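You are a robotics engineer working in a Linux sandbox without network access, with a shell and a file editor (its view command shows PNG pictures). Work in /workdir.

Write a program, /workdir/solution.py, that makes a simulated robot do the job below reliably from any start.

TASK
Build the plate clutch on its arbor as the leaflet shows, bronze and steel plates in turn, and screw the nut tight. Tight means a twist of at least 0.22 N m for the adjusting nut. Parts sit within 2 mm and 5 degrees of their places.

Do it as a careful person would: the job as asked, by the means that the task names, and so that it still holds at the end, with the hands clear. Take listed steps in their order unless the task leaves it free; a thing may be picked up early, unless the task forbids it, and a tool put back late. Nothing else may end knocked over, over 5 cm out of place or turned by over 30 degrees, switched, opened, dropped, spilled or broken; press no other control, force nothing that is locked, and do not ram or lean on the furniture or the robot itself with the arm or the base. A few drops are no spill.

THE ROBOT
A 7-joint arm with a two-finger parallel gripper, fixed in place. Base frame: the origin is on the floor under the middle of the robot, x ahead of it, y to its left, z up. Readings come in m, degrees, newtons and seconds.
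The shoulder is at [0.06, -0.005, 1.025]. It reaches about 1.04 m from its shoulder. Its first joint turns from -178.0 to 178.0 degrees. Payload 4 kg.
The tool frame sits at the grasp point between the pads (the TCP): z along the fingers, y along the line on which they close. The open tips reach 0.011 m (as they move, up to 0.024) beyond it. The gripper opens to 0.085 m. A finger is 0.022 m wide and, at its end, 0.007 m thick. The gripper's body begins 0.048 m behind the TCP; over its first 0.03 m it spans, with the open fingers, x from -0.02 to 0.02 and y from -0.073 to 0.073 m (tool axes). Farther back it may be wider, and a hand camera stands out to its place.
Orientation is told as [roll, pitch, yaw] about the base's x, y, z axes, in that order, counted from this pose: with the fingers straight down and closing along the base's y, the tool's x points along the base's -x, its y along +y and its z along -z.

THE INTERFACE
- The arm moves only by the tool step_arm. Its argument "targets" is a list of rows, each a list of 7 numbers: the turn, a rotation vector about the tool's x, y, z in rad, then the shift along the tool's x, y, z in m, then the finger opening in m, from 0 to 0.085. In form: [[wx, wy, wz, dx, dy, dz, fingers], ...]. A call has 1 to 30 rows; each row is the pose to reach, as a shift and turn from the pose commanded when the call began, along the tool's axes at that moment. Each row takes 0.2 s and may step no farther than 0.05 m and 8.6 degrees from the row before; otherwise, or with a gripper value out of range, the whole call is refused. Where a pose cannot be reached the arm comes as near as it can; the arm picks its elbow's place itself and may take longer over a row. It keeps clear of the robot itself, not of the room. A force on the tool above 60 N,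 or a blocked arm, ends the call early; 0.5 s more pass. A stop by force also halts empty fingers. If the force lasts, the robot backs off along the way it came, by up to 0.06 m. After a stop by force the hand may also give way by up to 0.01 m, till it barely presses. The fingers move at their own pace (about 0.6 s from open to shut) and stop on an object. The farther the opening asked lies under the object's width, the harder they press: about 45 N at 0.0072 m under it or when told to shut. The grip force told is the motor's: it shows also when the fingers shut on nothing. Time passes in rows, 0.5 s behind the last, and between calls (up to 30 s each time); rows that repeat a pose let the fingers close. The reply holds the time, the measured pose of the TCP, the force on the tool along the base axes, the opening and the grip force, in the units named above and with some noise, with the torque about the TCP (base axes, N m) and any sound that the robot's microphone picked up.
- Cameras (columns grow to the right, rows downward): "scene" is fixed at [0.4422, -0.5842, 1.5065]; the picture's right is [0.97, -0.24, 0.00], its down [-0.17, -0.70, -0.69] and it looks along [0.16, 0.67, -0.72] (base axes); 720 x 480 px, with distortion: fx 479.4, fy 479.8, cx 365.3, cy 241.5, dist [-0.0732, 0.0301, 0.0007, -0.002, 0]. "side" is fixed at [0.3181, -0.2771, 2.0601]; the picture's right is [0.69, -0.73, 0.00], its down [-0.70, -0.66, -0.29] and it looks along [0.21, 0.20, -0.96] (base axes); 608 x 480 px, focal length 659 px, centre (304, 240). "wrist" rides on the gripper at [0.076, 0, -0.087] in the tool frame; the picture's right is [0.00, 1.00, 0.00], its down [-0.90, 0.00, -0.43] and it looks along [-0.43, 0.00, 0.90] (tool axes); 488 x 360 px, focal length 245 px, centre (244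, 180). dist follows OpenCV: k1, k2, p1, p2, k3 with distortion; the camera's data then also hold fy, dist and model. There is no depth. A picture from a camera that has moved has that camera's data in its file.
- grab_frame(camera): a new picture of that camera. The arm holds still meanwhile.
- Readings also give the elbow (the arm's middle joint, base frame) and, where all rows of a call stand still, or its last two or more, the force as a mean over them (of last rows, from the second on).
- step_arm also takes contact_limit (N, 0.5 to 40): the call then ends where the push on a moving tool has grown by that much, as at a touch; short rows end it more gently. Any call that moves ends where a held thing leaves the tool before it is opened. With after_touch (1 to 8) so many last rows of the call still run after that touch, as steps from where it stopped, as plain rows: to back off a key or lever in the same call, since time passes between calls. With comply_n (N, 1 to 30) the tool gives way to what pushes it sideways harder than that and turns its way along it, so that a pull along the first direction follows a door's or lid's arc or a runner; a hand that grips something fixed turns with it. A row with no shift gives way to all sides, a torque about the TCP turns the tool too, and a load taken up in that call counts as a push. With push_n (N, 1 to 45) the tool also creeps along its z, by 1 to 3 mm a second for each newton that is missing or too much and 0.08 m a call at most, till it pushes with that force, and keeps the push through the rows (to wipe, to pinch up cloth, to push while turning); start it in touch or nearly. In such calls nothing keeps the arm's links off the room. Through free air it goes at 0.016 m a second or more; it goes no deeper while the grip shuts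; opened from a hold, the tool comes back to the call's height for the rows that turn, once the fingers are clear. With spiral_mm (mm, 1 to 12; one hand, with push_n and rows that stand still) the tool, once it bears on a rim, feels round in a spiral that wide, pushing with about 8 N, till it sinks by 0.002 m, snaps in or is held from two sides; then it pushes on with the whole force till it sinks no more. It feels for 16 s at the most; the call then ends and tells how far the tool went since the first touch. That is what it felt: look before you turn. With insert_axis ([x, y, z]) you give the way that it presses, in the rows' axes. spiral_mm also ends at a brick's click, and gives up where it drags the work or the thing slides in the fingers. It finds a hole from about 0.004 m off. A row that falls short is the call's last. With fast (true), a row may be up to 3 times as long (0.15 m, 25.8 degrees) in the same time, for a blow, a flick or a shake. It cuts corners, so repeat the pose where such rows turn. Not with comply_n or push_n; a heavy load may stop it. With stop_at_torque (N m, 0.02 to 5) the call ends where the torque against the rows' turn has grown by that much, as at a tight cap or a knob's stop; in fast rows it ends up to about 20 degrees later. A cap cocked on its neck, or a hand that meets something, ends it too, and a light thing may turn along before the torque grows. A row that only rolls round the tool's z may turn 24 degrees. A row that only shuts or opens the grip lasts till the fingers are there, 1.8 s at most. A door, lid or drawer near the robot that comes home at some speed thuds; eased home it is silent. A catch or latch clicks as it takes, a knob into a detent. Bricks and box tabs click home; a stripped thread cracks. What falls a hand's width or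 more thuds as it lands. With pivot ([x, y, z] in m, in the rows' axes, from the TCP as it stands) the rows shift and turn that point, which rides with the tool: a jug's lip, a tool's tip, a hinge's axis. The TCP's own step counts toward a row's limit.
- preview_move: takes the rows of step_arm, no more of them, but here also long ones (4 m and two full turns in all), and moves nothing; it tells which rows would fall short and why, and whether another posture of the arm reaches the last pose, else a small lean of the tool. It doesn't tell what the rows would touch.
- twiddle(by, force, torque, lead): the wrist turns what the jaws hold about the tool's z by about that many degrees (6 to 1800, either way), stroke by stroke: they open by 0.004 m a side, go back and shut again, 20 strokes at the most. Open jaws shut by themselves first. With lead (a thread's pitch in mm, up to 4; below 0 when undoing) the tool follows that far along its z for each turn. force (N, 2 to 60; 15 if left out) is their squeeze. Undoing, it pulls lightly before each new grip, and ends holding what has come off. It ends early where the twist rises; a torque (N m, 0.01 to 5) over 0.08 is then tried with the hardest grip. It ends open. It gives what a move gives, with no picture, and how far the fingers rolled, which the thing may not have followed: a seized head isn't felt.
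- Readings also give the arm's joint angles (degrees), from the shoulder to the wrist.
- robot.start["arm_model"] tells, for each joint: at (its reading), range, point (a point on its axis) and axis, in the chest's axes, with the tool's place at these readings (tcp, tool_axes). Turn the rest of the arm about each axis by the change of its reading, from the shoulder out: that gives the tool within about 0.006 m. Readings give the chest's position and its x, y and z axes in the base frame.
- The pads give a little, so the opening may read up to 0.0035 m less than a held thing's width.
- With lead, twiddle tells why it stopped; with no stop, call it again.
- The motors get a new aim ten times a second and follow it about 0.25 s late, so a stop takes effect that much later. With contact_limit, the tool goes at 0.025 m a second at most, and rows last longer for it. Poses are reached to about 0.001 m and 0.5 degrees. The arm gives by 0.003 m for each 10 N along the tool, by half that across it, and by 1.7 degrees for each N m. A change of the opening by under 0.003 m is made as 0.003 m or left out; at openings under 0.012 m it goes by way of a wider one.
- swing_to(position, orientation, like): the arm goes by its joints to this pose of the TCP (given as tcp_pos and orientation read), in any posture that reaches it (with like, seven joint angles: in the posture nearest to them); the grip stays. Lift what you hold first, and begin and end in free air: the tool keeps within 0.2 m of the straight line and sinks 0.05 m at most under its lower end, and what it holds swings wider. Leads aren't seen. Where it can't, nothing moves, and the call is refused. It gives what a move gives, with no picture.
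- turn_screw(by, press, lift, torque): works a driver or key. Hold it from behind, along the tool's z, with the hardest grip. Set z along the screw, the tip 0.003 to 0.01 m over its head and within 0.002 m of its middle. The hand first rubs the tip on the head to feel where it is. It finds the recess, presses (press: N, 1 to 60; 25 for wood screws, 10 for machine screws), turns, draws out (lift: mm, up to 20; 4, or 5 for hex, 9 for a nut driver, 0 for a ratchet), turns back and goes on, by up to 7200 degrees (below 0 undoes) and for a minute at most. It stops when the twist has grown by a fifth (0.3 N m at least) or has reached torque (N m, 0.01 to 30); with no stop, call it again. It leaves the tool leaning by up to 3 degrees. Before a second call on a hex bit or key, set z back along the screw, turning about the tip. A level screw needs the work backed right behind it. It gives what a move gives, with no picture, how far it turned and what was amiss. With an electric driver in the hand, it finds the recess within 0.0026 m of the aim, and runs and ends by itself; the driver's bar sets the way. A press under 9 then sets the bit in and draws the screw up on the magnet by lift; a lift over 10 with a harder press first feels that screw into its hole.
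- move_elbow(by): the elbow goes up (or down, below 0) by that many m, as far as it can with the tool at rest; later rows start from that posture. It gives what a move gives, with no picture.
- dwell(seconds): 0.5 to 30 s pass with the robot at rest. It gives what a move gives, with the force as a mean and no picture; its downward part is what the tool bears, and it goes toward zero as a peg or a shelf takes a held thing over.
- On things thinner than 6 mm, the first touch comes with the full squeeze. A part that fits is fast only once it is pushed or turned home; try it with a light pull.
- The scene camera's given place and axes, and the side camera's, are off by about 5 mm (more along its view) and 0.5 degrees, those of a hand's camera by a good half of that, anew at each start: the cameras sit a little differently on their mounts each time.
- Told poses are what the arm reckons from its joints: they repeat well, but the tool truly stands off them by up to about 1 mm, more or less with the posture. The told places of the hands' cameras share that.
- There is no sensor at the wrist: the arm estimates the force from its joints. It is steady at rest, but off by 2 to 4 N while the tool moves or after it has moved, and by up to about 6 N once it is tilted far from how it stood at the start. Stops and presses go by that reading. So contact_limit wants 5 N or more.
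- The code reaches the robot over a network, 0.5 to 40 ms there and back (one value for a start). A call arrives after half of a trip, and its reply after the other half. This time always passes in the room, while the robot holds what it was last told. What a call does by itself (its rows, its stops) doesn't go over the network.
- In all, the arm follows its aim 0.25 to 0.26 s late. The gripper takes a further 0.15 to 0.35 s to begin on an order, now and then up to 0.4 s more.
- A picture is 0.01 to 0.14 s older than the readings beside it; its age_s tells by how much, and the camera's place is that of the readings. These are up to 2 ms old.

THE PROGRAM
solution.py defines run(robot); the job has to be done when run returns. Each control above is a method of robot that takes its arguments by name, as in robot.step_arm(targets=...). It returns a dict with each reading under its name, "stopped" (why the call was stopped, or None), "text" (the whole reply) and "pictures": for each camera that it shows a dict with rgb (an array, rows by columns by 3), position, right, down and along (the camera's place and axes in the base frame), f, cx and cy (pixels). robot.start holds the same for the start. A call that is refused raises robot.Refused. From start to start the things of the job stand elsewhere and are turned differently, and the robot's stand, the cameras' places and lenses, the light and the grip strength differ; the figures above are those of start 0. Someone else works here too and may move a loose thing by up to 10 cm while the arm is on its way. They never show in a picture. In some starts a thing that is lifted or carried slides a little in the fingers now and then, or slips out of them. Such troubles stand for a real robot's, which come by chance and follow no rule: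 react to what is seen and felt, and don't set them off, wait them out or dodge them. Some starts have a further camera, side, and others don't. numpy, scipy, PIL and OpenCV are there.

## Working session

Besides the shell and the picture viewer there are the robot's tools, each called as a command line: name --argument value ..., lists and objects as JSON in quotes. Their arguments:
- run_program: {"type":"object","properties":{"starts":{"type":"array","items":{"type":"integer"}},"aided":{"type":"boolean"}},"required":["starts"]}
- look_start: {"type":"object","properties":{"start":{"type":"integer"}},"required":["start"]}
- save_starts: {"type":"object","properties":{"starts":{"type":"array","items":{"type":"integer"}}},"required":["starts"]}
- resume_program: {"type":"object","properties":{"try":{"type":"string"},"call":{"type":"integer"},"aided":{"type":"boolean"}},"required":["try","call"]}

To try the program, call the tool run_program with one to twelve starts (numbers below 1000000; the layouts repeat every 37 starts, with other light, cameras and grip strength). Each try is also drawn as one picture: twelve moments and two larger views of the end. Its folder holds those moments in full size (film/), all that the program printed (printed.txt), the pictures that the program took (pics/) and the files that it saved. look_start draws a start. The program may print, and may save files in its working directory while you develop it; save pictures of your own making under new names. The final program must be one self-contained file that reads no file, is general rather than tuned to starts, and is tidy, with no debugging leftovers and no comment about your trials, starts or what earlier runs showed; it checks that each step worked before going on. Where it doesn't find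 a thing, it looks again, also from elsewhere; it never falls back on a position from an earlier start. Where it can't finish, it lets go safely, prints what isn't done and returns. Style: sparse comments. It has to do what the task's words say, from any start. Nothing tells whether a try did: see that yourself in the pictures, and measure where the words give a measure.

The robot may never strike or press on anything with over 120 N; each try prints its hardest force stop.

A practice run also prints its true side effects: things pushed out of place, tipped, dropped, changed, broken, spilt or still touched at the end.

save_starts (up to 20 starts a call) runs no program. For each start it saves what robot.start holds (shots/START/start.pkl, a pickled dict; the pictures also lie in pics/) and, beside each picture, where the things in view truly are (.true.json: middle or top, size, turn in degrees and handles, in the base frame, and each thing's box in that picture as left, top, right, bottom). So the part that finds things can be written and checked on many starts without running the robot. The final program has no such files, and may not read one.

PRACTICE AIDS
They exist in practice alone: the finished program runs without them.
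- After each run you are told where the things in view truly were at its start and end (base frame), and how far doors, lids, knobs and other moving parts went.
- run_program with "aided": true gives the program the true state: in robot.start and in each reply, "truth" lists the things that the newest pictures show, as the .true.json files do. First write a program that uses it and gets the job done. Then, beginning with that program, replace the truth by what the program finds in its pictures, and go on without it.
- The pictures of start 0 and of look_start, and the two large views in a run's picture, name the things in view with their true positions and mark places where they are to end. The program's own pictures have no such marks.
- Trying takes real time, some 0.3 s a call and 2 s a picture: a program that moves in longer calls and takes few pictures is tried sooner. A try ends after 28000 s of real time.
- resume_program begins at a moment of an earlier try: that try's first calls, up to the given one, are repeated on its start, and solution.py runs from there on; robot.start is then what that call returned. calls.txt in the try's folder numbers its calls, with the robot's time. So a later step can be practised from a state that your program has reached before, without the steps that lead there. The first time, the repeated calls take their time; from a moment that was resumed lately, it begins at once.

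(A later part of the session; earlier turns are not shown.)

View /workdir/runs/072_start1030/film.png

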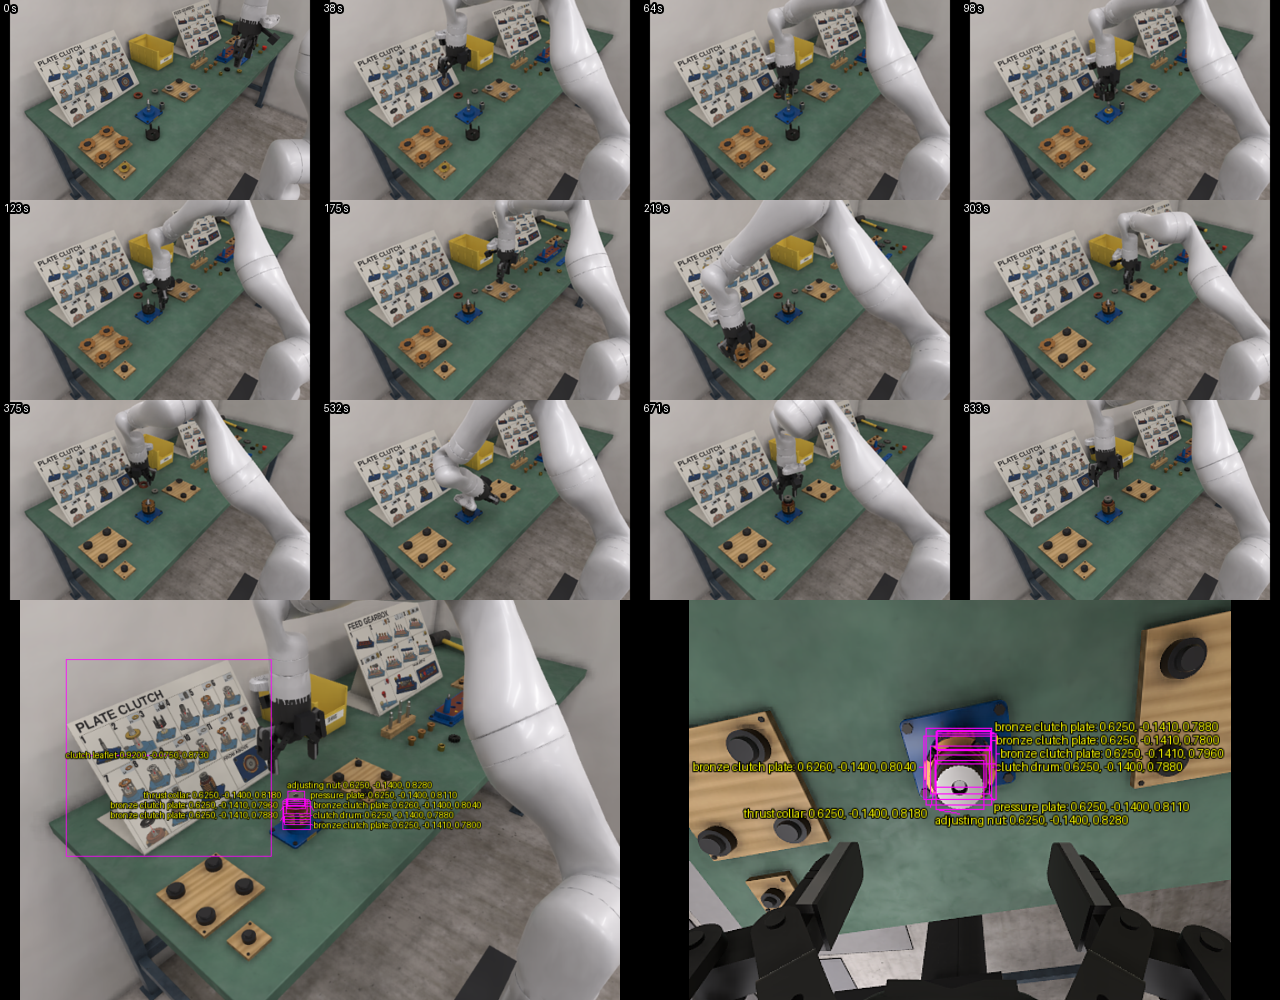

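```bash
cd /workdir && md5sum solution.py v/final3.py && wc -l solution.py && cat solution.py | sed -n 1,330p
```

```text
ca6067670e867667bf6d66e4457b0e28  solution.py
ca6067670e867667bf6d66e4457b0e28  v/final3.py
1488 solution.py
"""Builds the plate clutch on its arbor and screws the adjusting nut tight."""
from dataclasses import dataclass, field

import cv2
import numpy as np
from scipy import ndimage
from scipy.spatial.transform import Rotation

MM = 0.001
UP = np.array([0.0, 0.0, 1.0])
HAND_DOWN = np.diag([1.0, -1.0, -1.0])


class Trouble(Exception):
    """The job cannot go on."""


class Mishap(Exception):
    """A part is not where it should be; it has to be looked for and taken anew."""


def unit(v):
    return v / np.maximum(np.linalg.norm(v, axis=-1, keepdims=True), 1e-12)


def turn(axis, degrees):
    return Rotation.from_euler(axis, degrees, degrees=True).as_matrix()


def spin(vector):
    return Rotation.from_rotvec(vector).as_matrix()


def rotation_vector(R):
    return Rotation.from_matrix(R).as_rotvec()


def apart(a, b):
    return np.linalg.norm(a[..., :2] - b[..., :2], axis=-1)


def wrap(angle, period):
    return (angle + period / 2) % period - period / 2


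@dataclass
class Pose:
    p: np.ndarray
    R: np.ndarray = field(default_factory=lambda: np.eye(3))

    def __matmul__(self, other):
        return Pose(self(other.p), self.R @ other.R)

    def __call__(self, points):
        return np.asarray(points) @ self.R.T + self.p

    def inverse(self):
        return Pose(-self.R.T @ self.p, self.R.T)

    def shifted(self, by):
        return Pose(self.p + by, self.R)

    def raised(self, by):
        return self.shifted(by * UP)

    def nudged(self, x):
        return self @ Pose(np.asarray(x[:3]), spin(x[3:6]))

    @property
    def yaw(self):
        return np.degrees(np.arctan2(self.R[1, 0] - self.R[0, 1], self.R[0, 0] + self.R[1, 1]))

    @property
    def tilt(self):
        return np.degrees(np.arccos(min(1.0, abs(self.R[2, 2]))))


def level(x, y, z, yaw=0.0):
    return Pose(np.array([x, y, z], float), turn("z", yaw))


# ---------------------------------------------------------------- shapes (given in mm)

def polygon(corners, radius, start=0.0):
    a = np.radians(start + np.arange(corners) * 360 / corners)
    return radius * np.c_[np.cos(a), np.sin(a)]


def circle(radius):
    return polygon(int(np.clip(radius * 3, 24, 72)), radius)


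def hexagon(across_flats, start=0.0):
    return polygon(6, across_flats / np.sqrt(3), start)


def rounded_box(half_x, half_y, radius):
    arcs = polygon(16, radius)
    signs = [(1, 1), (-1, 1), (-1, -1), (1, -1)]
    return np.vstack([arcs[np.arange(4 * k, 4 * k + 5) % 16] + np.multiply(s, (half_x - radius, half_y - radius))
                      for k, s in enumerate(signs)])


def on_diagonals(outline):
    return [outline @ turn("z", 45 + 90 * k)[:2, :2].T for k in range(4)]


def notched_disc(radius, width, depth):
    edge = np.arcsin(width / 2 / radius)
    a = np.linspace(edge, np.pi / 2 - edge, 14)
    notch = [(radius - depth, -width / 2), (radius - depth, width / 2)]
    return np.vstack(on_diagonals(np.vstack([notch, radius * np.c_[np.cos(a), np.sin(a)]])))


class Shape:
    """Points on the edges of upright prisms, with the two faces that meet at each."""

    def __init__(self):
        self.rows = np.zeros((0, 14))
        self.groups = 0

    def add(self, points, tangent, face_a, face_b, outline_only=False):
        columns = [np.broadcast_to(v, points.shape) for v in (points * MM, tangent, face_a, face_b)]
        tags = np.broadcast_to([outline_only, self.groups], (len(points), 2))
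        self.rows = np.vstack([self.rows, np.hstack(columns + [tags])])

    def rim(self, outline, z, cap=UP, inner=False, outline_only=False):
        for a, b in zip(outline, np.roll(outline, -1, axis=0)):
            count = max(1, round(np.linalg.norm(b - a) / 1.8))
            share = (np.arange(count)[:, None] + 0.5) / count
            tangent = unit(np.r_[b - a, 0])
            wall = cap if inner else np.cross(tangent, UP)
            self.add(np.c_[a + share * (b - a), np.full(count, z)], tangent, cap, wall, outline_only)
        self.groups += 1
        return self

    def walls(self, outline, low, high):
        heights = np.arange(low + 1.5, high - 1, 1.8)
        faces = unit(np.cross(np.c_[np.roll(outline, -1, axis=0) - outline, np.zeros(len(outline))], UP))
        for corner, a, b in zip(outline, np.roll(faces, 1, axis=0), faces):
            self.add(np.c_[np.tile(corner, (len(heights), 1)), heights], UP, a, b, a @ b > 0.8)
        self.groups += 1
        return self

    def ring(self, outline, bore, height, foot=None):
        self.rim(outline, height).rim(bore, height, inner=True)
        return self if foot is None else self.rim(outline, foot, -UP).walls(outline, foot, height)

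    def block(self, outline, low, high):
        return self.rim(outline, high, outline_only=True).rim(outline, low, -UP, outline_only=True)

    def moved(self, pose):
        directions = self.rows[:, 3:12].reshape(-1, 3, 3) @ pose.R.T
        self.rows = np.hstack([pose(self.rows[:, :3]), directions.reshape(-1, 9), self.rows[:, 12:]])
        return self

    def seen_from(self, eye):
        sight = unit(eye - self.rows[:, :3])
        a, b = ((sight * self.rows[:, k:k + 3]).sum(1) for k in (6, 9))
        shown = np.where(self.rows[:, 12] > 0, a * b < 0, np.maximum(a, b) > 0.15)
        return self.rows[shown] if shown.any() else self.rows


def arbor_shape():
    shape = Shape().block(rounded_box(41.2, 51.5, 5.5), 4, 7.6)
    for corner in [(34, 44), (-34, 44), (-34, -44), (34, -44)]:
        shape.block(hexagon(9.2, 30) + corner, 7.6, 12)
    shape.rim(circle(24), 22).rim(circle(26.8), 7.6, -UP)
    return shape.rim(polygon(40, 4), 90.7).walls(polygon(72, 4.9), 72, 89)


PRONGS = on_diagonals(np.array([(24.1, -4.4), (28.7, -4.4), (28.7, 4.4), (24.1, 4.4)]))


def drum_shape():
    shape = Shape().ring(circle(28.9), circle(9.1), 12, 0)
    for prong in PRONGS:
        shape.walls(prong, 14, 41)
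    return shape


def prong_tips_shape():
    shape = Shape()
    for prong in PRONGS:
        shape.walls(prong, 28, 43).rim(prong, 42)
    return shape


def upturned_nut_shape():
    shape = Shape().rim(circle(16.7), 11).rim(circle(16.7), 0, -UP).walls(circle(16.7), 0, 11)
    return shape.rim(circle(9.4), 15, inner=True).rim(circle(5.5), 15, inner=True)


def nut_on_edge_shape():
    shape = upturned_nut_shape().rim(circle(5.5), 0, -UP, inner=True)
    return shape.moved(Pose(MM * np.array([-5.5, 0, 17]), turn("y", 90)))


def drum_on_edge_shape(roll):
    shape = drum_shape().rim(circle(9.1), 0, -UP, inner=True)
    return shape.moved(Pose(MM * np.array([6, 0, 29]), turn("y", -90) @ turn("z", roll)))


def toppled_hub_shape():
    outline = hexagon(21.8, 30)
    shape = Shape().rim(outline, 15.6).rim(outline, -15.6, -UP).walls(outline, -15.6, 15.6)
    return shape.moved(Pose(11 * MM * UP, turn("y", 90)))


@dataclass(eq=False)
class Kind:
    name: str
    shape: Shape
    colour: str
    width: float        # across the fingers
    bore: float
    face: float         # height of the ring-shaped top face
    height: float
    grip_height: float  # where the pads take it
    entry: float        # height over the table at which it enters its closest fit on the arbor
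    period: float       # degrees of symmetry; 0 when round
    grip_step: float    # degrees between the ways in which it may be gripped
    most_lean: float    # of the hand that puts it on the arbor


def kind(name, shape, colour, sizes, angles):
    return Kind(name, shape, colour, *np.multiply(sizes, MM), *angles)


ARBOR = arbor_shape()
PRONG_TIPS = prong_tips_shape()
WASHER = kind("washer", Shape().ring(circle(18.9), circle(8.7), 4), "brass", (38, 17, 4, 4, 2, 38), (0, 15, 28))
DRUM = kind("drum", drum_shape(), "dark", (58, 17, 12, 45, 6, 38), (90, 15, 20))
HUB = kind("hub", Shape().ring(hexagon(21.6), hexagon(13.6), 31, 1), "metal", (22, 14, 31, 32, 18, 69), (60, 60, 8))
BRONZE = kind("bronze plate", Shape().ring(notched_disc(29, 10.8, 5.7), circle(14), 4), "brass",
              (58, 28, 4, 4, 2, 71), (90, 90, 28))
STEEL = kind("steel plate", Shape().ring(circle(22.8), hexagon(23.5), 4), "metal", (46, 24, 4, 4, 2, 70), (60, 30, 15))
PRESSURE = kind("pressure plate", Shape().ring(circle(22.4), hexagon(24.2), 11, 0), "red",
                (46, 24, 11, 11, 6, 70), (60, 30, 15))
COLLAR = kind("thrust collar", Shape().ring(circle(18.9), circle(5.9), 4, 0), "dark",
              (38, 11, 4, 4, 2, 90), (0, 15, 28))
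NUT = kind("adjusting nut", Shape().ring(circle(16.7), circle(5.5), 15, 4), "metal",
           (34, 11, 15, 15, 8, 90), (0, 15, 0))

TOPPLED_HUB = kind("toppled hub", toppled_hub_shape(), "metal", (24, 0, 22, 22, 11, 0), (180, 180, 90))
NUT_BOSS = Shape().rim(circle(9.4), 15)
UPTURNED_NUT = kind("upturned nut", upturned_nut_shape(), "metal", (34, 11, 11, 15, 5.5, 0), (0, 15, 90))
NUT_ON_EDGE = kind("nut on edge", nut_on_edge_shape(), "metal", (34, 0, 34, 34, 17, 0), (360, 180, 90))
DRUMS_ON_EDGE = [kind("drum on edge", drum_on_edge_shape(roll), "dark", (58, 0, 55, 58, 29, 0), (360, 180, 90))
                 for roll in range(0, 90, 15)]
RIGHTS_TO = {TOPPLED_HUB: HUB, UPTURNED_NUT: NUT_ON_EDGE, NUT_ON_EDGE: NUT, **dict.fromkeys(DRUMS_ON_EDGE, DRUM)}


# ---------------------------------------------------------------- the hand (tool frame)

def tip_reach(opening):
    return MM * np.interp(opening / MM, [0, 22, 34, 46, 58, 66.5, 85], [24.6, 24.5, 23.4, 22, 19.7, 17.4, 11.1])


def slab(half_x, profile):
    return MM * np.array([(x, y, z) for x in (-half_x, half_x) for y, z in profile])


def box(x, half_y, z):
    return MM * np.array([(i, j, k) for i in x for j in (-half_y, half_y) for k in z])


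HOUSINGS = [box((20, 100), 25, (-80, -115)), box((-55, 45), 45, (-80, -200)), box((-90, 90), 45, (-135, -175))]


def hand_solids(opening):
    """Corners of convex pieces that cover the fingers, their links and the palm."""
    y, z = opening / 2 / MM, tip_reach(opening) / MM
    pad = slab(11.5, [(y - 0.5, z), (y + 7.5, z), (y + 10, z - 40), (y - 0.5, z - 40)])
    links = slab(20, [(y + 3, z - 36), (y + 13, z - 33), (y + 28, z - 54), (62, -90), (20, -95), (8, -72)])
    palm = slab(20, [(-40, -48), (40, -48), (40, -95), (-40, -95)])
    return [pad, pad * (1, -1, 1), links, links * (1, -1, 1), palm]


# ---------------------------------------------------------------- pictures and edge fitting

def lookup(image, uv):
    flat = uv.reshape(-1, uv.shape[-2], 2).astype(np.float32)
    values = cv2.remap(image, flat, None, cv2.INTER_LINEAR)
    return values.reshape(uv.shape[:-1] + image.shape[2:])


def gradients(image):
    smooth = cv2.GaussianBlur(image, (0, 0), 0.6)
    return (cv2.Scharr(smooth, -1, 1, 0) / 32, cv2.Scharr(smooth, -1, 0, 1) / 32,
            1.5 + 0.025 * smooth.mean(2))


def edge_field(gx, gy, floor):
    """Edge direction as a doubled angle, of length 1 on a clear edge and 0 on a plain surface."""
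    xx, yy, xy = (gx * gx).sum(2), (gy * gy).sum(2), (gx * gy).sum(2)
    return np.dstack([xx - yy, 2 * xy]) / (xx + yy + 6 * floor ** 2)[..., None]


def doubled(normal):
    return np.stack([normal[..., 0] ** 2 - normal[..., 1] ** 2, 2 * normal[..., 0] * normal[..., 1]], -1)


def colour_masks(rgb):
    """Sorts the pixels by colour, with the green table top as the reference for the camera's cast."""
    smooth = cv2.GaussianBlur(rgb, (0, 0), 0.8) + 3
    red, blue = np.log(smooth[..., 0] / smooth[..., 1]), np.log(smooth[..., 2] / smooth[..., 1])
    light = smooth.mean(2)
    table = (red + blue < -0.26) & (abs(red - blue) < 0.4) & (light > 25)
    table_light = 90
    if table.sum() > 2000:
        red, blue = red - np.median(red[table]) - 0.24, blue - np.median(blue[table]) - 0.19
        table_light = np.median(light[table])
    grey = (abs(red - 0.04) < 0.12) & (abs(blue + 0.09) < 0.14)
    masks = dict(green=(red < -0.12) & (blue < -0.07) & (blue > -0.4) & (light > 20),
                 blue=(blue > 0.12) & (red < 0), red=(red > 0.15) & (red + blue > 0),
                 brass=(blue < -0.18) & (red > -0.06) & (red + blue < -0.1) & (light > 0.5 * table_light),
                 metal=grey & (light > 0.7 * table_light), dark=grey & (light < 1.2 * table_light))
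    glare = smooth[..., :2].min(2) > 240
    masks["brass"] |= glare
    masks["metal"] |= glare & (smooth[..., 2] > 210)
    return {name: mask.astype(np.float32) for name, mask in masks.items()}


class View:
    """A wrist picture. `mount` is the correction to the camera's told place, shared by all views."""

    def __init__(self, picture, mount, hand):
        axes = np.array([picture["right"], picture["down"], picture["along"]]).T
        self.told = Pose(np.array(picture["position"], float), Rotation.from_matrix(axes).as_matrix())
```

run_program --starts '[1034,1035,1036,1038,1039,1040,1041,1042,1043,1044,1045,1046]'

```text
start 1034: the program ran to its end; ended at 778 s after 550 calls; force stops 0; side effects: none; picture: runs/073_start1034/film.png
truly, at the start (base frame, m): clutch washer middle [0.438, 0.18, 0.761], turned -90.0 degrees; clutch drum middle [0.445, -0.065, 0.762], turned 77.0 degrees; clutch hub middle [0.372, -0.01, 0.756], turned 169.0 degrees; bronze clutch plate middle [0.53, 0.2, 0.761], turned -90.0 degrees; steel clutch plate middle [0.53, -0.29, 0.761], turned -73.0 degrees; bronze clutch plate middle [0.53, 0.108, 0.761], turned -68.0 degrees; steel clutch plate middle [0.53, -0.375, 0.761], turned -39.0 degrees; bronze clutch plate middle [0.622, 0.2, 0.761], turned -46.0 degrees; steel clutch plate middle [0.62, -0.29, 0.761], turned -5.0 degrees; bronze clutch plate middle [0.622, 0.108, 0.761], turned -24.0 degrees; pressure plate middle [0.647, -0.218, 0.745], turned 33.0 degrees; thrust collar middle [0.62, -0.375, 0.761], turned -90.0 degrees; adjusting nut middle [0.389, -0.345, 0.747], turned -60.0 degrees; flanged bush middle [0.575, -0.57, 0.751], turned -90.0 degrees; gear spacer middle [0.495, -0.6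, 0.748], turned -90.0 degrees
truly, at the end (base frame, m): clutch washer middle [0.575, -0.09, 0.764], turned -90.0 degrees; clutch drum middle [0.575, -0.09, 0.788], turned 90.0 degrees; clutch hub middle [0.575, -0.09, 0.794], turned -90.0 degrees; bronze clutch plate middle [0.575, -0.09, 0.796], turned -180.0 degrees; steel clutch plate middle [0.575, -0.09, 0.784], turned -89.0 degrees; bronze clutch plate middle [0.575, -0.089, 0.78], turned -90.0 degrees; steel clutch plate middle [0.575, -0.09, 0.792], turned -31.0 degrees; bronze clutch plate middle [0.575, -0.09, 0.788], turned -90.0 degrees; steel clutch plate middle [0.575, -0.09, 0.799], turned -30.0 degrees; bronze clutch plate middle [0.575, -0.09, 0.803], turned -1.0 degrees; pressure plate middle [0.575, -0.09, 0.811], turned 89.0 degrees; thrust collar middle [0.575, -0.09, 0.818], turned -91.0 degrees; adjusting nut middle [0.575, -0.09, 0.828], turned 160.0 degrees; clutch leaflet middle [0.857, -0.067, 0.873], turned -106.0 degrees
bronze plate: it slipped out of the fingers
pressure plate: it slipped out of the fingers
The clutch is built and its nut is tight.

start 1035: the program ran to its end; ended at 900 s after 612 calls; force stops 0; side effects: none; picture: runs/073_start1035/film.png
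truly, at the start (base frame, m): clutch washer middle [0.488, 0.18, 0.761], turned -90.0 degrees; clutch drum middle [0.654, 0.012, 0.762], turned -17.0 degrees; clutch hub middle [0.805, 0.196, 0.756], turned -146.0 degrees; bronze clutch plate middle [0.58, 0.2, 0.761], turned -90.0 degrees; steel clutch plate middle [0.58, -0.29, 0.761], turned -73.0 degrees; bronze clutch plate middle [0.58, 0.108, 0.761], turned -68.0 degrees; steel clutch plate middle [0.58, -0.375, 0.761], turned -39.0 degrees; bronze clutch plate middle [0.672, 0.2, 0.761], turned -46.0 degrees; steel clutch plate middle [0.67, -0.29, 0.761], turned -5.0 degrees; bronze clutch plate middle [0.672, 0.108, 0.761], turned -24.0 degrees; pressure plate middle [0.677, -0.459, 0.745], turned 134.0 degrees; thrust collar middle [0.67, -0.375, 0.761], turned -90.0 degrees; adjusting nut middle [0.529, -0.07, 0.747], turned -165.0 degrees; clutch leaflet middle [0.924, -0.061, 0.873], turned -102.0 degrees
truly, at the end (base frame, m): clutch washer middle [0.625, -0.09, 0.764], turned -91.0 degrees; clutch drum middle [0.625, -0.09, 0.788], turned -1.0 degrees; clutch hub middle [0.625, -0.09, 0.794], turned -30.0 degrees; bronze clutch plate middle [0.624, -0.09, 0.788], turned -91.0 degrees; steel clutch plate middle [0.625, -0.09, 0.784], turned -86.0 degrees; bronze clutch plate middle [0.625, -0.091, 0.78], turned -91.0 degrees; steel clutch plate middle [0.625, -0.09, 0.792], turned -31.0 degrees; bronze clutch plate middle [0.625, -0.091, 0.804], turned -91.0 degrees; steel clutch plate middle [0.625, -0.09, 0.8], turned -31.0 degrees; bronze clutch plate middle [0.625, -0.09, 0.796], turned -1.0 degrees; pressure plate middle [0.625, -0.09, 0.811], turned -91.0 degrees; thrust collar middle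 [0.625, -0.091, 0.818], turned -92.0 degrees; adjusting nut middle [0.625, -0.09, 0.828], turned 70.0 degrees; clutch leaflet middle [0.924, -0.061, 0.873], turned -102.0 degrees
drum: the fingers missed it
hub: it slipped out of the fingers
The clutch is built and its nut is tight.

start 1036: the program ran to its end; ended at 812 s after 577 calls; force stops 0; side effects: none; picture: runs/073_start1036/film.png
truly, at the start (base frame, m): clutch washer middle [0.538, 0.28, 0.761], turned -90.0 degrees; clutch drum middle [0.525, 0.022, 0.762], turned -113.0 degrees; clutch hub middle [0.53, 0.122, 0.756], turned -15.0 degrees; bronze clutch plate middle [0.63, 0.3, 0.761], turned -90.0 degrees; steel clutch plate middle [0.63, -0.19, 0.761], turned -73.0 degrees; bronze clutch plate middle [0.63, 0.208, 0.761], turned -68.0 degrees; steel clutch plate middle [0.63, -0.275, 0.761], turned -39.0 degrees; bronze clutch plate middle [0.722, 0.3, 0.761], turned -46.0 degrees; steel clutch plate middle [0.72, -0.19, 0.761], turned -5.0 degrees; bronze clutch plate middle [0.722, 0.208, 0.761], turned -24.0 degrees; pressure plate middle [0.558, -0.076, 0.745], turned -16.0 degrees; thrust collar middle [0.72, -0.275, 0.761], turned -90.0 degrees; adjusting nut middle [0.765, -0.084, 0.747], turned -64.0 degrees
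truly, at the end (base frame, m): clutch washer middle [0.675, 0.01, 0.764], turned -90.0 degrees; clutch drum middle [0.675, 0.01, 0.788], turned -90.0 degrees; clutch hub middle [0.675, 0.01, 0.794], turned -30.0 degrees; bronze clutch plate middle [0.675, 0.01, 0.788], turned -91.0 degrees; steel clutch plate middle [0.675, 0.01, 0.784], turned -89.0 degrees; bronze clutch plate middle [0.676, 0.01, 0.78], turned -90.0 degrees; steel clutch plate middle [0.675, 0.01, 0.792], turned -30.0 degrees; bronze clutch plate middle [0.675, 0.01, 0.804], turned -90.0 degrees; steel clutch plate middle [0.675, 0.01, 0.8], turned -30.0 degrees; bronze clutch plate middle [0.675, 0.009, 0.796], turned -1.0 degrees; pressure plate middle [0.675, 0.009, 0.811], turned -31.0 degrees; thrust collar middle [0.675, 0.009, 0.818], turned -91.0 degrees; adjusting nut middle [0.675, 0.01, 0.828], turned -153.0 degrees; clutch leaflet middle [0.955, 0.052, 0.873], turned -83.0 degrees
drum: the fingers missed it
The clutch is built and its nut is tight.

start 1038: the program ran to its end; ended at 1024 s after 669 calls; force stops 0; side effects: none; picture: runs/073_start1038/film.png
truly, at the start (base frame, m): clutch washer middle [0.488, 0.23, 0.761], turned -90.0 degrees; clutch drum middle [0.517, -0.028, 0.762], turned -18.0 degrees; clutch hub middle [0.702, -0.087, 0.756], turned -33.0 degrees; bronze clutch plate middle [0.58, 0.25, 0.761], turned -90.0 degrees; steel clutch plate middle [0.58, -0.24, 0.761], turned -73.0 degrees; bronze clutch plate middle [0.58, 0.158, 0.761], turned -68.0 degrees; steel clutch plate middle [0.58, -0.325, 0.761], turned -39.0 degrees; bronze clutch plate middle [0.672, 0.25, 0.761], turned -46.0 degrees; steel clutch plate middle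 [0.67, -0.24, 0.761], turned -5.0 degrees; bronze clutch plate middle [0.672, 0.158, 0.761], turned -24.0 degrees; pressure plate middle [0.557, -0.377, 0.745], turned 161.0 degrees; thrust collar middle [0.67, -0.325, 0.761], turned -90.0 degrees; adjusting nut middle [0.502, -0.143, 0.747], turned 128.0 degrees
truly, at the end (base frame, m): clutch washer middle [0.625, -0.04, 0.764], turned -90.0 degrees; clutch drum middle [0.625, -0.04, 0.788], turned -90.0 degrees; clutch hub middle [0.625, -0.04, 0.794], turned -30.0 degrees; bronze clutch plate middle [0.625, -0.041, 0.788], turned -91.0 degrees; steel clutch plate middle [0.625, -0.04, 0.784], turned -90.0 degrees; bronze clutch plate middle [0.625, -0.04, 0.78], turned -90.0 degrees; steel clutch plate middle [0.625, -0.04, 0.792], turned -30.0 degrees; bronze clutch plate middle [0.624, -0.04, 0.803], turned -1.0 degrees; steel clutch plate middle [0.625, -0.04, 0.799], turned -31.0 degrees; bronze clutch plate middle [0.624, -0.041, 0.796], turned 90.0 degrees; pressure plate middle [0.625, -0.04, 0.811], turned 150.0 degrees; thrust collar middle [0.625, -0.041, 0.818], turned -91.0 degrees; adjusting nut middle [0.625, -0.04, 0.828], turned -62.0 degrees; clutch leaflet middle [0.926, -0.005, 0.873], turned -100.0 degrees
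drum: the fingers missed it
bronze plate: it slipped out of the fingers
bronze plate: it slipped out of the fingers
bronze plate: the fingers met something on the way down
The clutch is built and its nut is tight.

start 1039: the program ran to its end; ended at 705 s after 522 calls; force stops 0; side effects: none; picture: runs/073_start1039/film.png
truly, at the start (base frame, m): clutch washer middle [0.488, 0.18, 0.761], turned -90.0 degrees; clutch drum middle [0.705, -0.059, 0.762], turned 118.0 degrees; clutch hub middle [0.568, -0.224, 0.756], turned -102.0 degrees; bronze clutch plate middle [0.58, 0.2, 0.761], turned -90.0 degrees; steel clutch plate middle [0.58, -0.29, 0.761], turned -73.0 degrees; bronze clutch plate middle [0.58, 0.108, 0.761], turned -68.0 degrees; steel clutch plate middle [0.58, -0.375, 0.761], turned -39.0 degrees; bronze clutch plate middle [0.672, 0.2, 0.761], turned -46.0 degrees; steel clutch plate middle [0.67, -0.29, 0.761], turned -5.0 degrees; bronze clutch plate middle [0.672, 0.108, 0.761], turned -24.0 degrees; pressure plate middle [0.521, -0.061, 0.745], turned -105.0 degrees; thrust collar middle [0.67, -0.375, 0.761], turned -90.0 degrees; adjusting nut middle [0.522, -0.464, 0.747], turned 63.0 degrees
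truly, at the end (base frame, m): clutch washer middle [0.625, -0.09, 0.764], turned -90.0 degrees; clutch drum middle [0.625, -0.09, 0.788], turned 90.0 degrees; clutch hub middle [0.625, -0.09, 0.794], turned -90.0 degrees; bronze clutch plate middle [0.626, -0.09, 0.788], turned -91.0 degrees; steel clutch plate middle [0.625, -0.09, 0.784], turned -90.0 degrees; bronze clutch plate middle [0.625, -0.09, 0.78], turned -90.0 degrees; steel clutch plate middle [0.625, -0.09, 0.792], turned -31.0 degrees; bronze clutch plate middle [0.625, -0.09, 0.804], turned -91.0 degrees; steel clutch plate middle [0.625, -0.09, 0.8], turned -31.0 degrees; bronze clutch plate middle [0.625, -0.09, 0.796], turned -1.0 degrees; pressure plate middle [0.625, -0.09, 0.811], turned -90.0 degrees; thrust collar middle [0.625, -0.091, 0.818], turned -91.0 degrees; adjusting nut middle [0.625, -0.09, 0.828], turned -108.0 degrees; clutch leaflet middle [0.92, -0.056, 0.873], turned -98.0 degrees
The clutch is built and its nut is tight.

start 1040: the program ran to its end; ended at 765 s after 527 calls; force stops 0; side effects: none; picture: runs/073_start1040/film.png
truly, at the start (base frame, m): clutch washer middle [0.538, 0.28, 0.761], turned -90.0 degrees; clutch drum middle [0.555, 0.118, 0.762], turned -72.0 degrees; clutch hub middle [0.805, 0.179, 0.756], turned 61.0 degrees; bronze clutch plate middle [0.63, 0.3, 0.761], turned -90.0 degrees; steel clutch plate middle [0.63, -0.19, 0.761], turned -73.0 degrees; bronze clutch plate middle [0.63, 0.208, 0.761], turned -68.0 degrees; steel clutch plate middle [0.63, -0.275, 0.761], turned -39.0 degrees; bronze clutch plate middle [0.722, 0.3, 0.761], turned -46.0 degrees; steel clutch plate middle [0.72, -0.19, 0.761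], turned -5.0 degrees; bronze clutch plate middle [0.722, 0.208, 0.761], turned -24.0 degrees; pressure plate middle [0.524, -0.238, 0.745], turned 31.0 degrees; thrust collar middle [0.72, -0.275, 0.761], turned -90.0 degrees; adjusting nut middle [0.759, -0.101, 0.747], turned -53.0 degrees
truly, at the end (base frame, m): clutch washer middle [0.675, 0.01, 0.764], turned -90.0 degrees; clutch drum middle [0.675, 0.01, 0.788], turned -90.0 degrees; clutch hub middle [0.675, 0.01, 0.794], turned 90.0 degrees; bronze clutch plate middle [0.675, 0.01, 0.788], turned -90.0 degrees; steel clutch plate middle [0.675, 0.01, 0.784], turned -90.0 degrees; bronze clutch plate middle [0.675, 0.009, 0.78], turned -90.0 degrees; steel clutch plate middle [0.675, 0.01, 0.792], turned -30.0 degrees; bronze clutch plate middle [0.676, 0.01, 0.804], turned -91.0 degrees; steel clutch plate middle [0.675, 0.01, 0.8], turned -30.0 degrees; bronze clutch plate middle [0.675, 0.01, 0.796], turned 0.0 degrees; pressure plate middle [0.676, 0.01, 0.811], turned -31.0 degrees; thrust collar middle [0.675, 0.01, 0.818], turned -90.0 degrees; adjusting nut middle [0.675, 0.01, 0.828], turned -165.0 degrees; clutch leaflet middle [0.953, 0.126, 0.873], turned -91.0 degrees
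The clutch is built and its nut is tight.

start 1041: the program ran to its end; ended at 657 s after 465 calls; force stops 0; side effects: none; picture: runs/073_start1041/film.png
truly, at the start (base frame, m): clutch washer middle [0.438, 0.33, 0.761], turned -90.0 degrees; clutch drum middle [0.538, -0.062, 0.762], turned 95.0 degrees; clutch hub middle [0.58, 0.134, 0.756], turned 63.0 degrees; bronze clutch plate middle [0.53, 0.35, 0.761], turned -90.0 degrees; steel clutch plate middle [0.53, -0.14, 0.761], turned -73.0 degrees; bronze clutch plate middle [0.53, 0.258, 0.761], turned -68.0 degrees; steel clutch plate middle [0.53, -0.225, 0.761], turned -39.0 degrees; bronze clutch plate middle [0.622, 0.35, 0.761], turned -46.0 degrees; steel clutch plate middle [0.62, -0.14, 0.761], turned -5.0 degrees; bronze clutch plate middle [0.622, 0.258, 0.761], turned -24.0 degrees; pressure plate middle [0.508, 0.074, 0.745], turned 150.0 degrees; thrust collar middle [0.62, -0.225, 0.761], turned -90.0 degrees; adjusting nut middle [0.434, -0.272, 0.747], turned -116.0 degrees
truly, at the end (base frame, m): clutch washer middle [0.575, 0.06, 0.764], turned -91.0 degrees; clutch drum middle [0.575, 0.06, 0.788], turned 90.0 degrees; clutch hub middle [0.575, 0.06, 0.794], turned 149.0 degrees; bronze clutch plate middle [0.576, 0.06, 0.788], turned -91.0 degrees; steel clutch plate middle [0.575, 0.06, 0.784], turned -92.0 degrees; bronze clutch plate middle [0.575, 0.06, 0.78], turned -91.0 degrees; steel clutch plate middle [0.575, 0.06, 0.792], turned -31.0 degrees; bronze clutch plate middle [0.575, 0.059, 0.804], turned -91.0 degrees; steel clutch plate middle [0.575, 0.06, 0.8], turned -33.0 degrees; bronze clutch plate middle [0.575, 0.06, 0.796],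 turned -91.0 degrees; pressure plate middle [0.575, 0.06, 0.811], turned 149.0 degrees; thrust collar middle [0.575, 0.059, 0.818], turned -91.0 degrees; adjusting nut middle [0.575, 0.06, 0.828], turned 91.0 degrees; clutch leaflet middle [0.818, 0.072, 0.873], turned -91.0 degrees
The clutch is built and its nut is tight.

start 1042: the program ran to its end; ended at 670 s after 461 calls; force stops 0; side effects: none; picture: runs/073_start1042/film.png
truly, at the start (base frame, m): clutch washer middle [0.588, 0.18, 0.761], turned -90.0 degrees; clutch drum middle [0.564, -0.002, 0.762], turned 68.0 degrees; clutch hub middle [0.551, -0.106, 0.756], turned 122.0 degrees; bronze clutch plate middle [0.68, 0.2, 0.761], turned -90.0 degrees; steel clutch plate middle [0.68, -0.29, 0.761], turned -73.0 degrees; bronze clutch plate middle [0.68, 0.108, 0.761], turned -68.0 degrees; steel clutch plate middle [0.68, -0.375, 0.761], turned -39.0 degrees; bronze clutch plate middle [0.772, 0.2, 0.761], turned -46.0 degrees; steel clutch plate middle [0.77, -0.29, 0.761], turned -5.0 degrees; bronze clutch plate middle [0.772, 0.108, 0.761], turned -24.0 degrees; pressure plate middle [0.623, -0.397, 0.745], turned -72.0 degrees; thrust collar middle [0.77, -0.375, 0.761], turned -90.0 degrees; adjusting nut middle [0.728, -0.182, 0.747], turned 18.0 degrees
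truly, at the end (base frame, m): clutch washer middle [0.725, -0.09, 0.764], turned -90.0 degrees; clutch drum middle [0.725, -0.09, 0.788], turned 90.0 degrees; clutch hub middle [0.725, -0.09, 0.794], turned 149.0 degrees; bronze clutch plate middle [0.726, -0.09, 0.788], turned -91.0 degrees; steel clutch plate middle [0.725, -0.09, 0.784], turned -90.0 degrees; bronze clutch plate middle [0.726, -0.09, 0.78], turned -90.0 degrees; steel clutch plate middle [0.725, -0.09, 0.792], turned -31.0 degrees; bronze clutch plate middle [0.725, -0.09, 0.803], turned -90.0 degrees; steel clutch plate middle [0.725, -0.09, 0.8], turned 29.0 degrees; bronze clutch plate middle [0.725, -0.089, 0.796], turned -1.0 degrees; pressure plate middle [0.725, -0.09, 0.811], turned -91.0 degrees; thrust collar middle [0.725, -0.09, 0.818], turned -76.0 degrees; adjusting nut middle [0.725, -0.09, 0.828], turned -158.0 degrees; clutch leaflet middle [0.993, 0.007, 0.873], turned -107.0 degrees
The clutch is built and its nut is tight.

start 1043: the program ran to its end; ended at 768 s after 562 calls; force stops 0; side effects: none; picture: runs/073_start1043/film.png
truly, at the start (base frame, m): clutch washer middle [0.488, 0.33, 0.761], turned -90.0 degrees; clutch drum middle [0.529, 0.143, 0.762], turned -14.0 degrees; clutch hub middle [0.725, -0.155, 0.756], turned 1.0 degrees; bronze clutch plate middle [0.58, 0.35, 0.761], turned -90.0 degrees; steel clutch plate middle [0.58, -0.14, 0.761], turned -73.0 degrees; bronze clutch plate middle [0.58, 0.258, 0.761], turned -68.0 degrees; steel clutch plate middle [0.58, -0.225, 0.761], turned -39.0 degrees; bronze clutch plate middle [0.672, 0.35, 0.761], turned -46.0 degrees; steel clutch plate middle [0.67, -0.14, 0.761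], turned -5.0 degrees; bronze clutch plate middle [0.672, 0.258, 0.761], turned -24.0 degrees; pressure plate middle [0.503, -0.057, 0.745], turned 63.0 degrees; thrust collar middle [0.67, -0.225, 0.761], turned -90.0 degrees; adjusting nut middle [0.615, -0.059, 0.747], turned 129.0 degrees
truly, at the end (base frame, m): clutch washer middle [0.625, 0.06, 0.764], turned -90.0 degrees; clutch drum middle [0.625, 0.06, 0.788], turned 0.0 degrees; clutch hub middle [0.625, 0.06, 0.794], turned -31.0 degrees; bronze clutch plate middle [0.625, 0.06, 0.788], turned -91.0 degrees; steel clutch plate middle [0.625, 0.06, 0.784], turned -91.0 degrees; bronze clutch plate middle [0.625, 0.059, 0.78], turned -91.0 degrees; steel clutch plate middle [0.625, 0.06, 0.792], turned -31.0 degrees; bronze clutch plate middle [0.624, 0.06, 0.804], turned -91.0 degrees; steel clutch plate middle [0.625, 0.06, 0.8], turned -91.0 degrees; bronze clutch plate middle [0.625, 0.059, 0.796], turned -1.0 degrees; pressure plate middle [0.625, 0.06, 0.811], turned 29.0 degrees; thrust collar middle [0.625, 0.059, 0.818], turned -91.0 degrees; adjusting nut middle [0.625, 0.06, 0.828], turned 5.0 degrees; clutch leaflet middle [0.902, 0.014, 0.873], turned -106.0 degrees
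The clutch is built and its nut is tight.

start 1044: the program ran to its end; ended at 743 s after 505 calls; force stops 0; side effects: none; picture: runs/073_start1044/film.png
truly, at the start (base frame, m): clutch washer middle [0.588, 0.13, 0.761], turned -90.0 degrees; clutch drum middle [0.759, -0.048, 0.762], turned 33.0 degrees; clutch hub middle [0.569, -0.048, 0.756], turned -7.0 degrees; bronze clutch plate middle [0.68, 0.15, 0.761], turned -90.0 degrees; steel clutch plate middle [0.68, -0.34, 0.761], turned -73.0 degrees; bronze clutch plate middle [0.68, 0.058, 0.761], turned -68.0 degrees; steel clutch plate middle [0.68, -0.425, 0.761], turned -39.0 degrees; bronze clutch plate middle [0.772, 0.15, 0.761], turned -46.0 degrees; steel clutch plate middle [0.77, -0.34, 0.761], turned -5.0 degrees; bronze clutch plate middle [0.772, 0.058, 0.761], turned -24.0 degrees; pressure plate middle [0.63, -0.156, 0.745], turned 102.0 degrees; thrust collar middle [0.77, -0.425, 0.761], turned -90.0 degrees; adjusting nut middle [0.613, -0.246, 0.747], turned 166.0 degrees
truly, at the end (base frame, m): clutch washer middle [0.725, -0.14, 0.764], turned -87.0 degrees; clutch drum middle [0.725, -0.14, 0.788], turned 89.0 degrees; clutch hub middle [0.725, -0.14, 0.794], turned -31.0 degrees; bronze clutch plate middle [0.725, -0.14, 0.788], turned -92.0 degrees; steel clutch plate middle [0.725, -0.14, 0.784], turned -92.0 degrees; bronze clutch plate middle [0.725, -0.14, 0.78], turned -91.0 degrees; steel clutch plate middle [0.725, -0.14, 0.792], turned -32.0 degrees; bronze clutch plate middle [0.725, -0.14, 0.804], turned -91.0 degrees; steel clutch plate middle [0.725, -0.14, 0.8], turned 30.0 degrees; bronze clutch plate middle [0.725, -0.141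, 0.796], turned -92.0 degrees; pressure plate middle [0.725, -0.141, 0.811], turned 89.0 degrees; thrust collar middle [0.725, -0.14, 0.818], turned -76.0 degrees; adjusting nut middle [0.725, -0.14, 0.828], turned 13.0 degrees; clutch leaflet middle [0.965, -0.149, 0.873], turned -84.0 degrees
The clutch is built and its nut is tight.

start 1045: the program ran to its end; ended at 729 s after 502 calls; force stops 0; side effects: none; picture: runs/073_start1045/film.png
truly, at the start (base frame, m): clutch washer middle [0.538, 0.23, 0.761], turned -90.0 degrees; clutch drum middle [0.787, -0.043, 0.762], turned 67.0 degrees; clutch hub middle [0.586, 0.038, 0.756], turned -39.0 degrees; bronze clutch plate middle [0.63, 0.25, 0.761], turned -90.0 degrees; steel clutch plate middle [0.63, -0.24, 0.761], turned -73.0 degrees; bronze clutch plate middle [0.63, 0.158, 0.761], turned -68.0 degrees; steel clutch plate middle [0.63, -0.325, 0.761], turned -39.0 degrees; bronze clutch plate middle [0.722, 0.25, 0.761], turned -46.0 degrees; steel clutch plate middle [0.72, -0.24, 0.761], turned -5.0 degrees; bronze clutch plate middle [0.722, 0.158, 0.761], turned -24.0 degrees; pressure plate middle [0.641, -0.124, 0.745], turned -60.0 degrees; thrust collar middle [0.72, -0.325, 0.761], turned -90.0 degrees; adjusting nut middle [0.528, -0.336, 0.747], turned 6.0 degrees
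truly, at the end (base frame, m): clutch washer middle [0.675, -0.04, 0.764], turned -90.0 degrees; clutch drum middle [0.675, -0.04, 0.788], turned 90.0 degrees; clutch hub middle [0.675, -0.04, 0.794], turned -29.0 degrees; bronze clutch plate middle [0.675, -0.04, 0.788], turned -90.0 degrees; steel clutch plate middle [0.675, -0.04, 0.784], turned -89.0 degrees; bronze clutch plate middle [0.675, -0.04, 0.78], turned -90.0 degrees; steel clutch plate middle [0.675, -0.04, 0.792], turned -29.0 degrees; bronze clutch plate middle [0.675, -0.041, 0.804], turned -91.0 degrees; steel clutch plate middle [0.675, -0.04, 0.8], turned -27.0 degrees; bronze clutch plate middle [0.675, -0.04, 0.796], turned 0.0 degrees; pressure plate middle [0.675, -0.04, 0.811], turned -150.0 degrees; thrust collar middle [0.675, -0.04, 0.818], turned -90.0 degrees; adjusting nut middle [0.675, -0.04, 0.828], turned -132.0 degrees; clutch leaflet middle [0.985, -0.083, 0.873], turned -100.0 degrees
The clutch is built and its nut is tight.

start 1046: the program ran to its end; ended at 822 s after 585 calls; force stops 0; side effects: none; picture: runs/073_start1046/film.png
truly, at the start (base frame, m): clutch washer middle [0.438, 0.13, 0.761], turned -90.0 degrees; clutch drum middle [0.418, -0.211, 0.762], turned 156.0 degrees; clutch hub middle [0.719, 0.038, 0.756], turned 165.0 degrees; bronze clutch plate middle [0.53, 0.15, 0.761], turned -90.0 degrees; steel clutch plate middle [0.53, -0.34, 0.761], turned -73.0 degrees; bronze clutch plate middle [0.53, 0.058, 0.761], turned -68.0 degrees; steel clutch plate middle [0.53, -0.425, 0.761], turned -39.0 degrees; bronze clutch plate middle [0.622, 0.15, 0.761], turned -46.0 degrees; steel clutch plate middle [0.62, -0.34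, 0.761], turned -5.0 degrees; bronze clutch plate middle [0.622, 0.058, 0.761], turned -24.0 degrees; pressure plate middle [0.553, -0.033, 0.745], turned -89.0 degrees; thrust collar middle [0.62, -0.425, 0.761], turned -90.0 degrees; adjusting nut middle [0.694, -0.42, 0.747], turned 93.0 degrees; flanged bush middle [0.575, -0.62, 0.751], turned -90.0 degrees; gear spacer middle [0.495, -0.65, 0.748], turned -90.0 degrees
truly, at the end (base frame, m): clutch washer middle [0.575, -0.14, 0.764], turned -91.0 degrees; clutch drum middle [0.575, -0.14, 0.788], turned -180.0 degrees; clutch hub middle [0.575, -0.14, 0.794], turned 150.0 degrees; bronze clutch plate middle [0.575, -0.139, 0.788], turned -90.0 degrees; steel clutch plate middle [0.575, -0.14, 0.784], turned -90.0 degrees; bronze clutch plate middle [0.575, -0.139, 0.78], turned -90.0 degrees; bronze clutch plate middle [0.575, -0.14, 0.804], turned -90.0 degrees; steel clutch plate middle [0.575, -0.14, 0.8], turned -31.0 degrees; bronze clutch plate middle [0.575, -0.139, 0.796], turned 0.0 degrees; pressure plate middle [0.576, -0.14, 0.811], turned -90.0 degrees; thrust collar middle [0.575, -0.14, 0.818], turned -91.0 degrees; adjusting nut middle [0.575, -0.14, 0.828], turned -26.0 degrees; clutch leaflet middle [0.866, -0.204, 0.873], turned -84.0 degrees
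pressure plate: it slipped out of the fingers
pressure plate: it slipped out of the fingers
pressure plate: it slipped out of the fingers
The clutch is built and its nut is tight.
```

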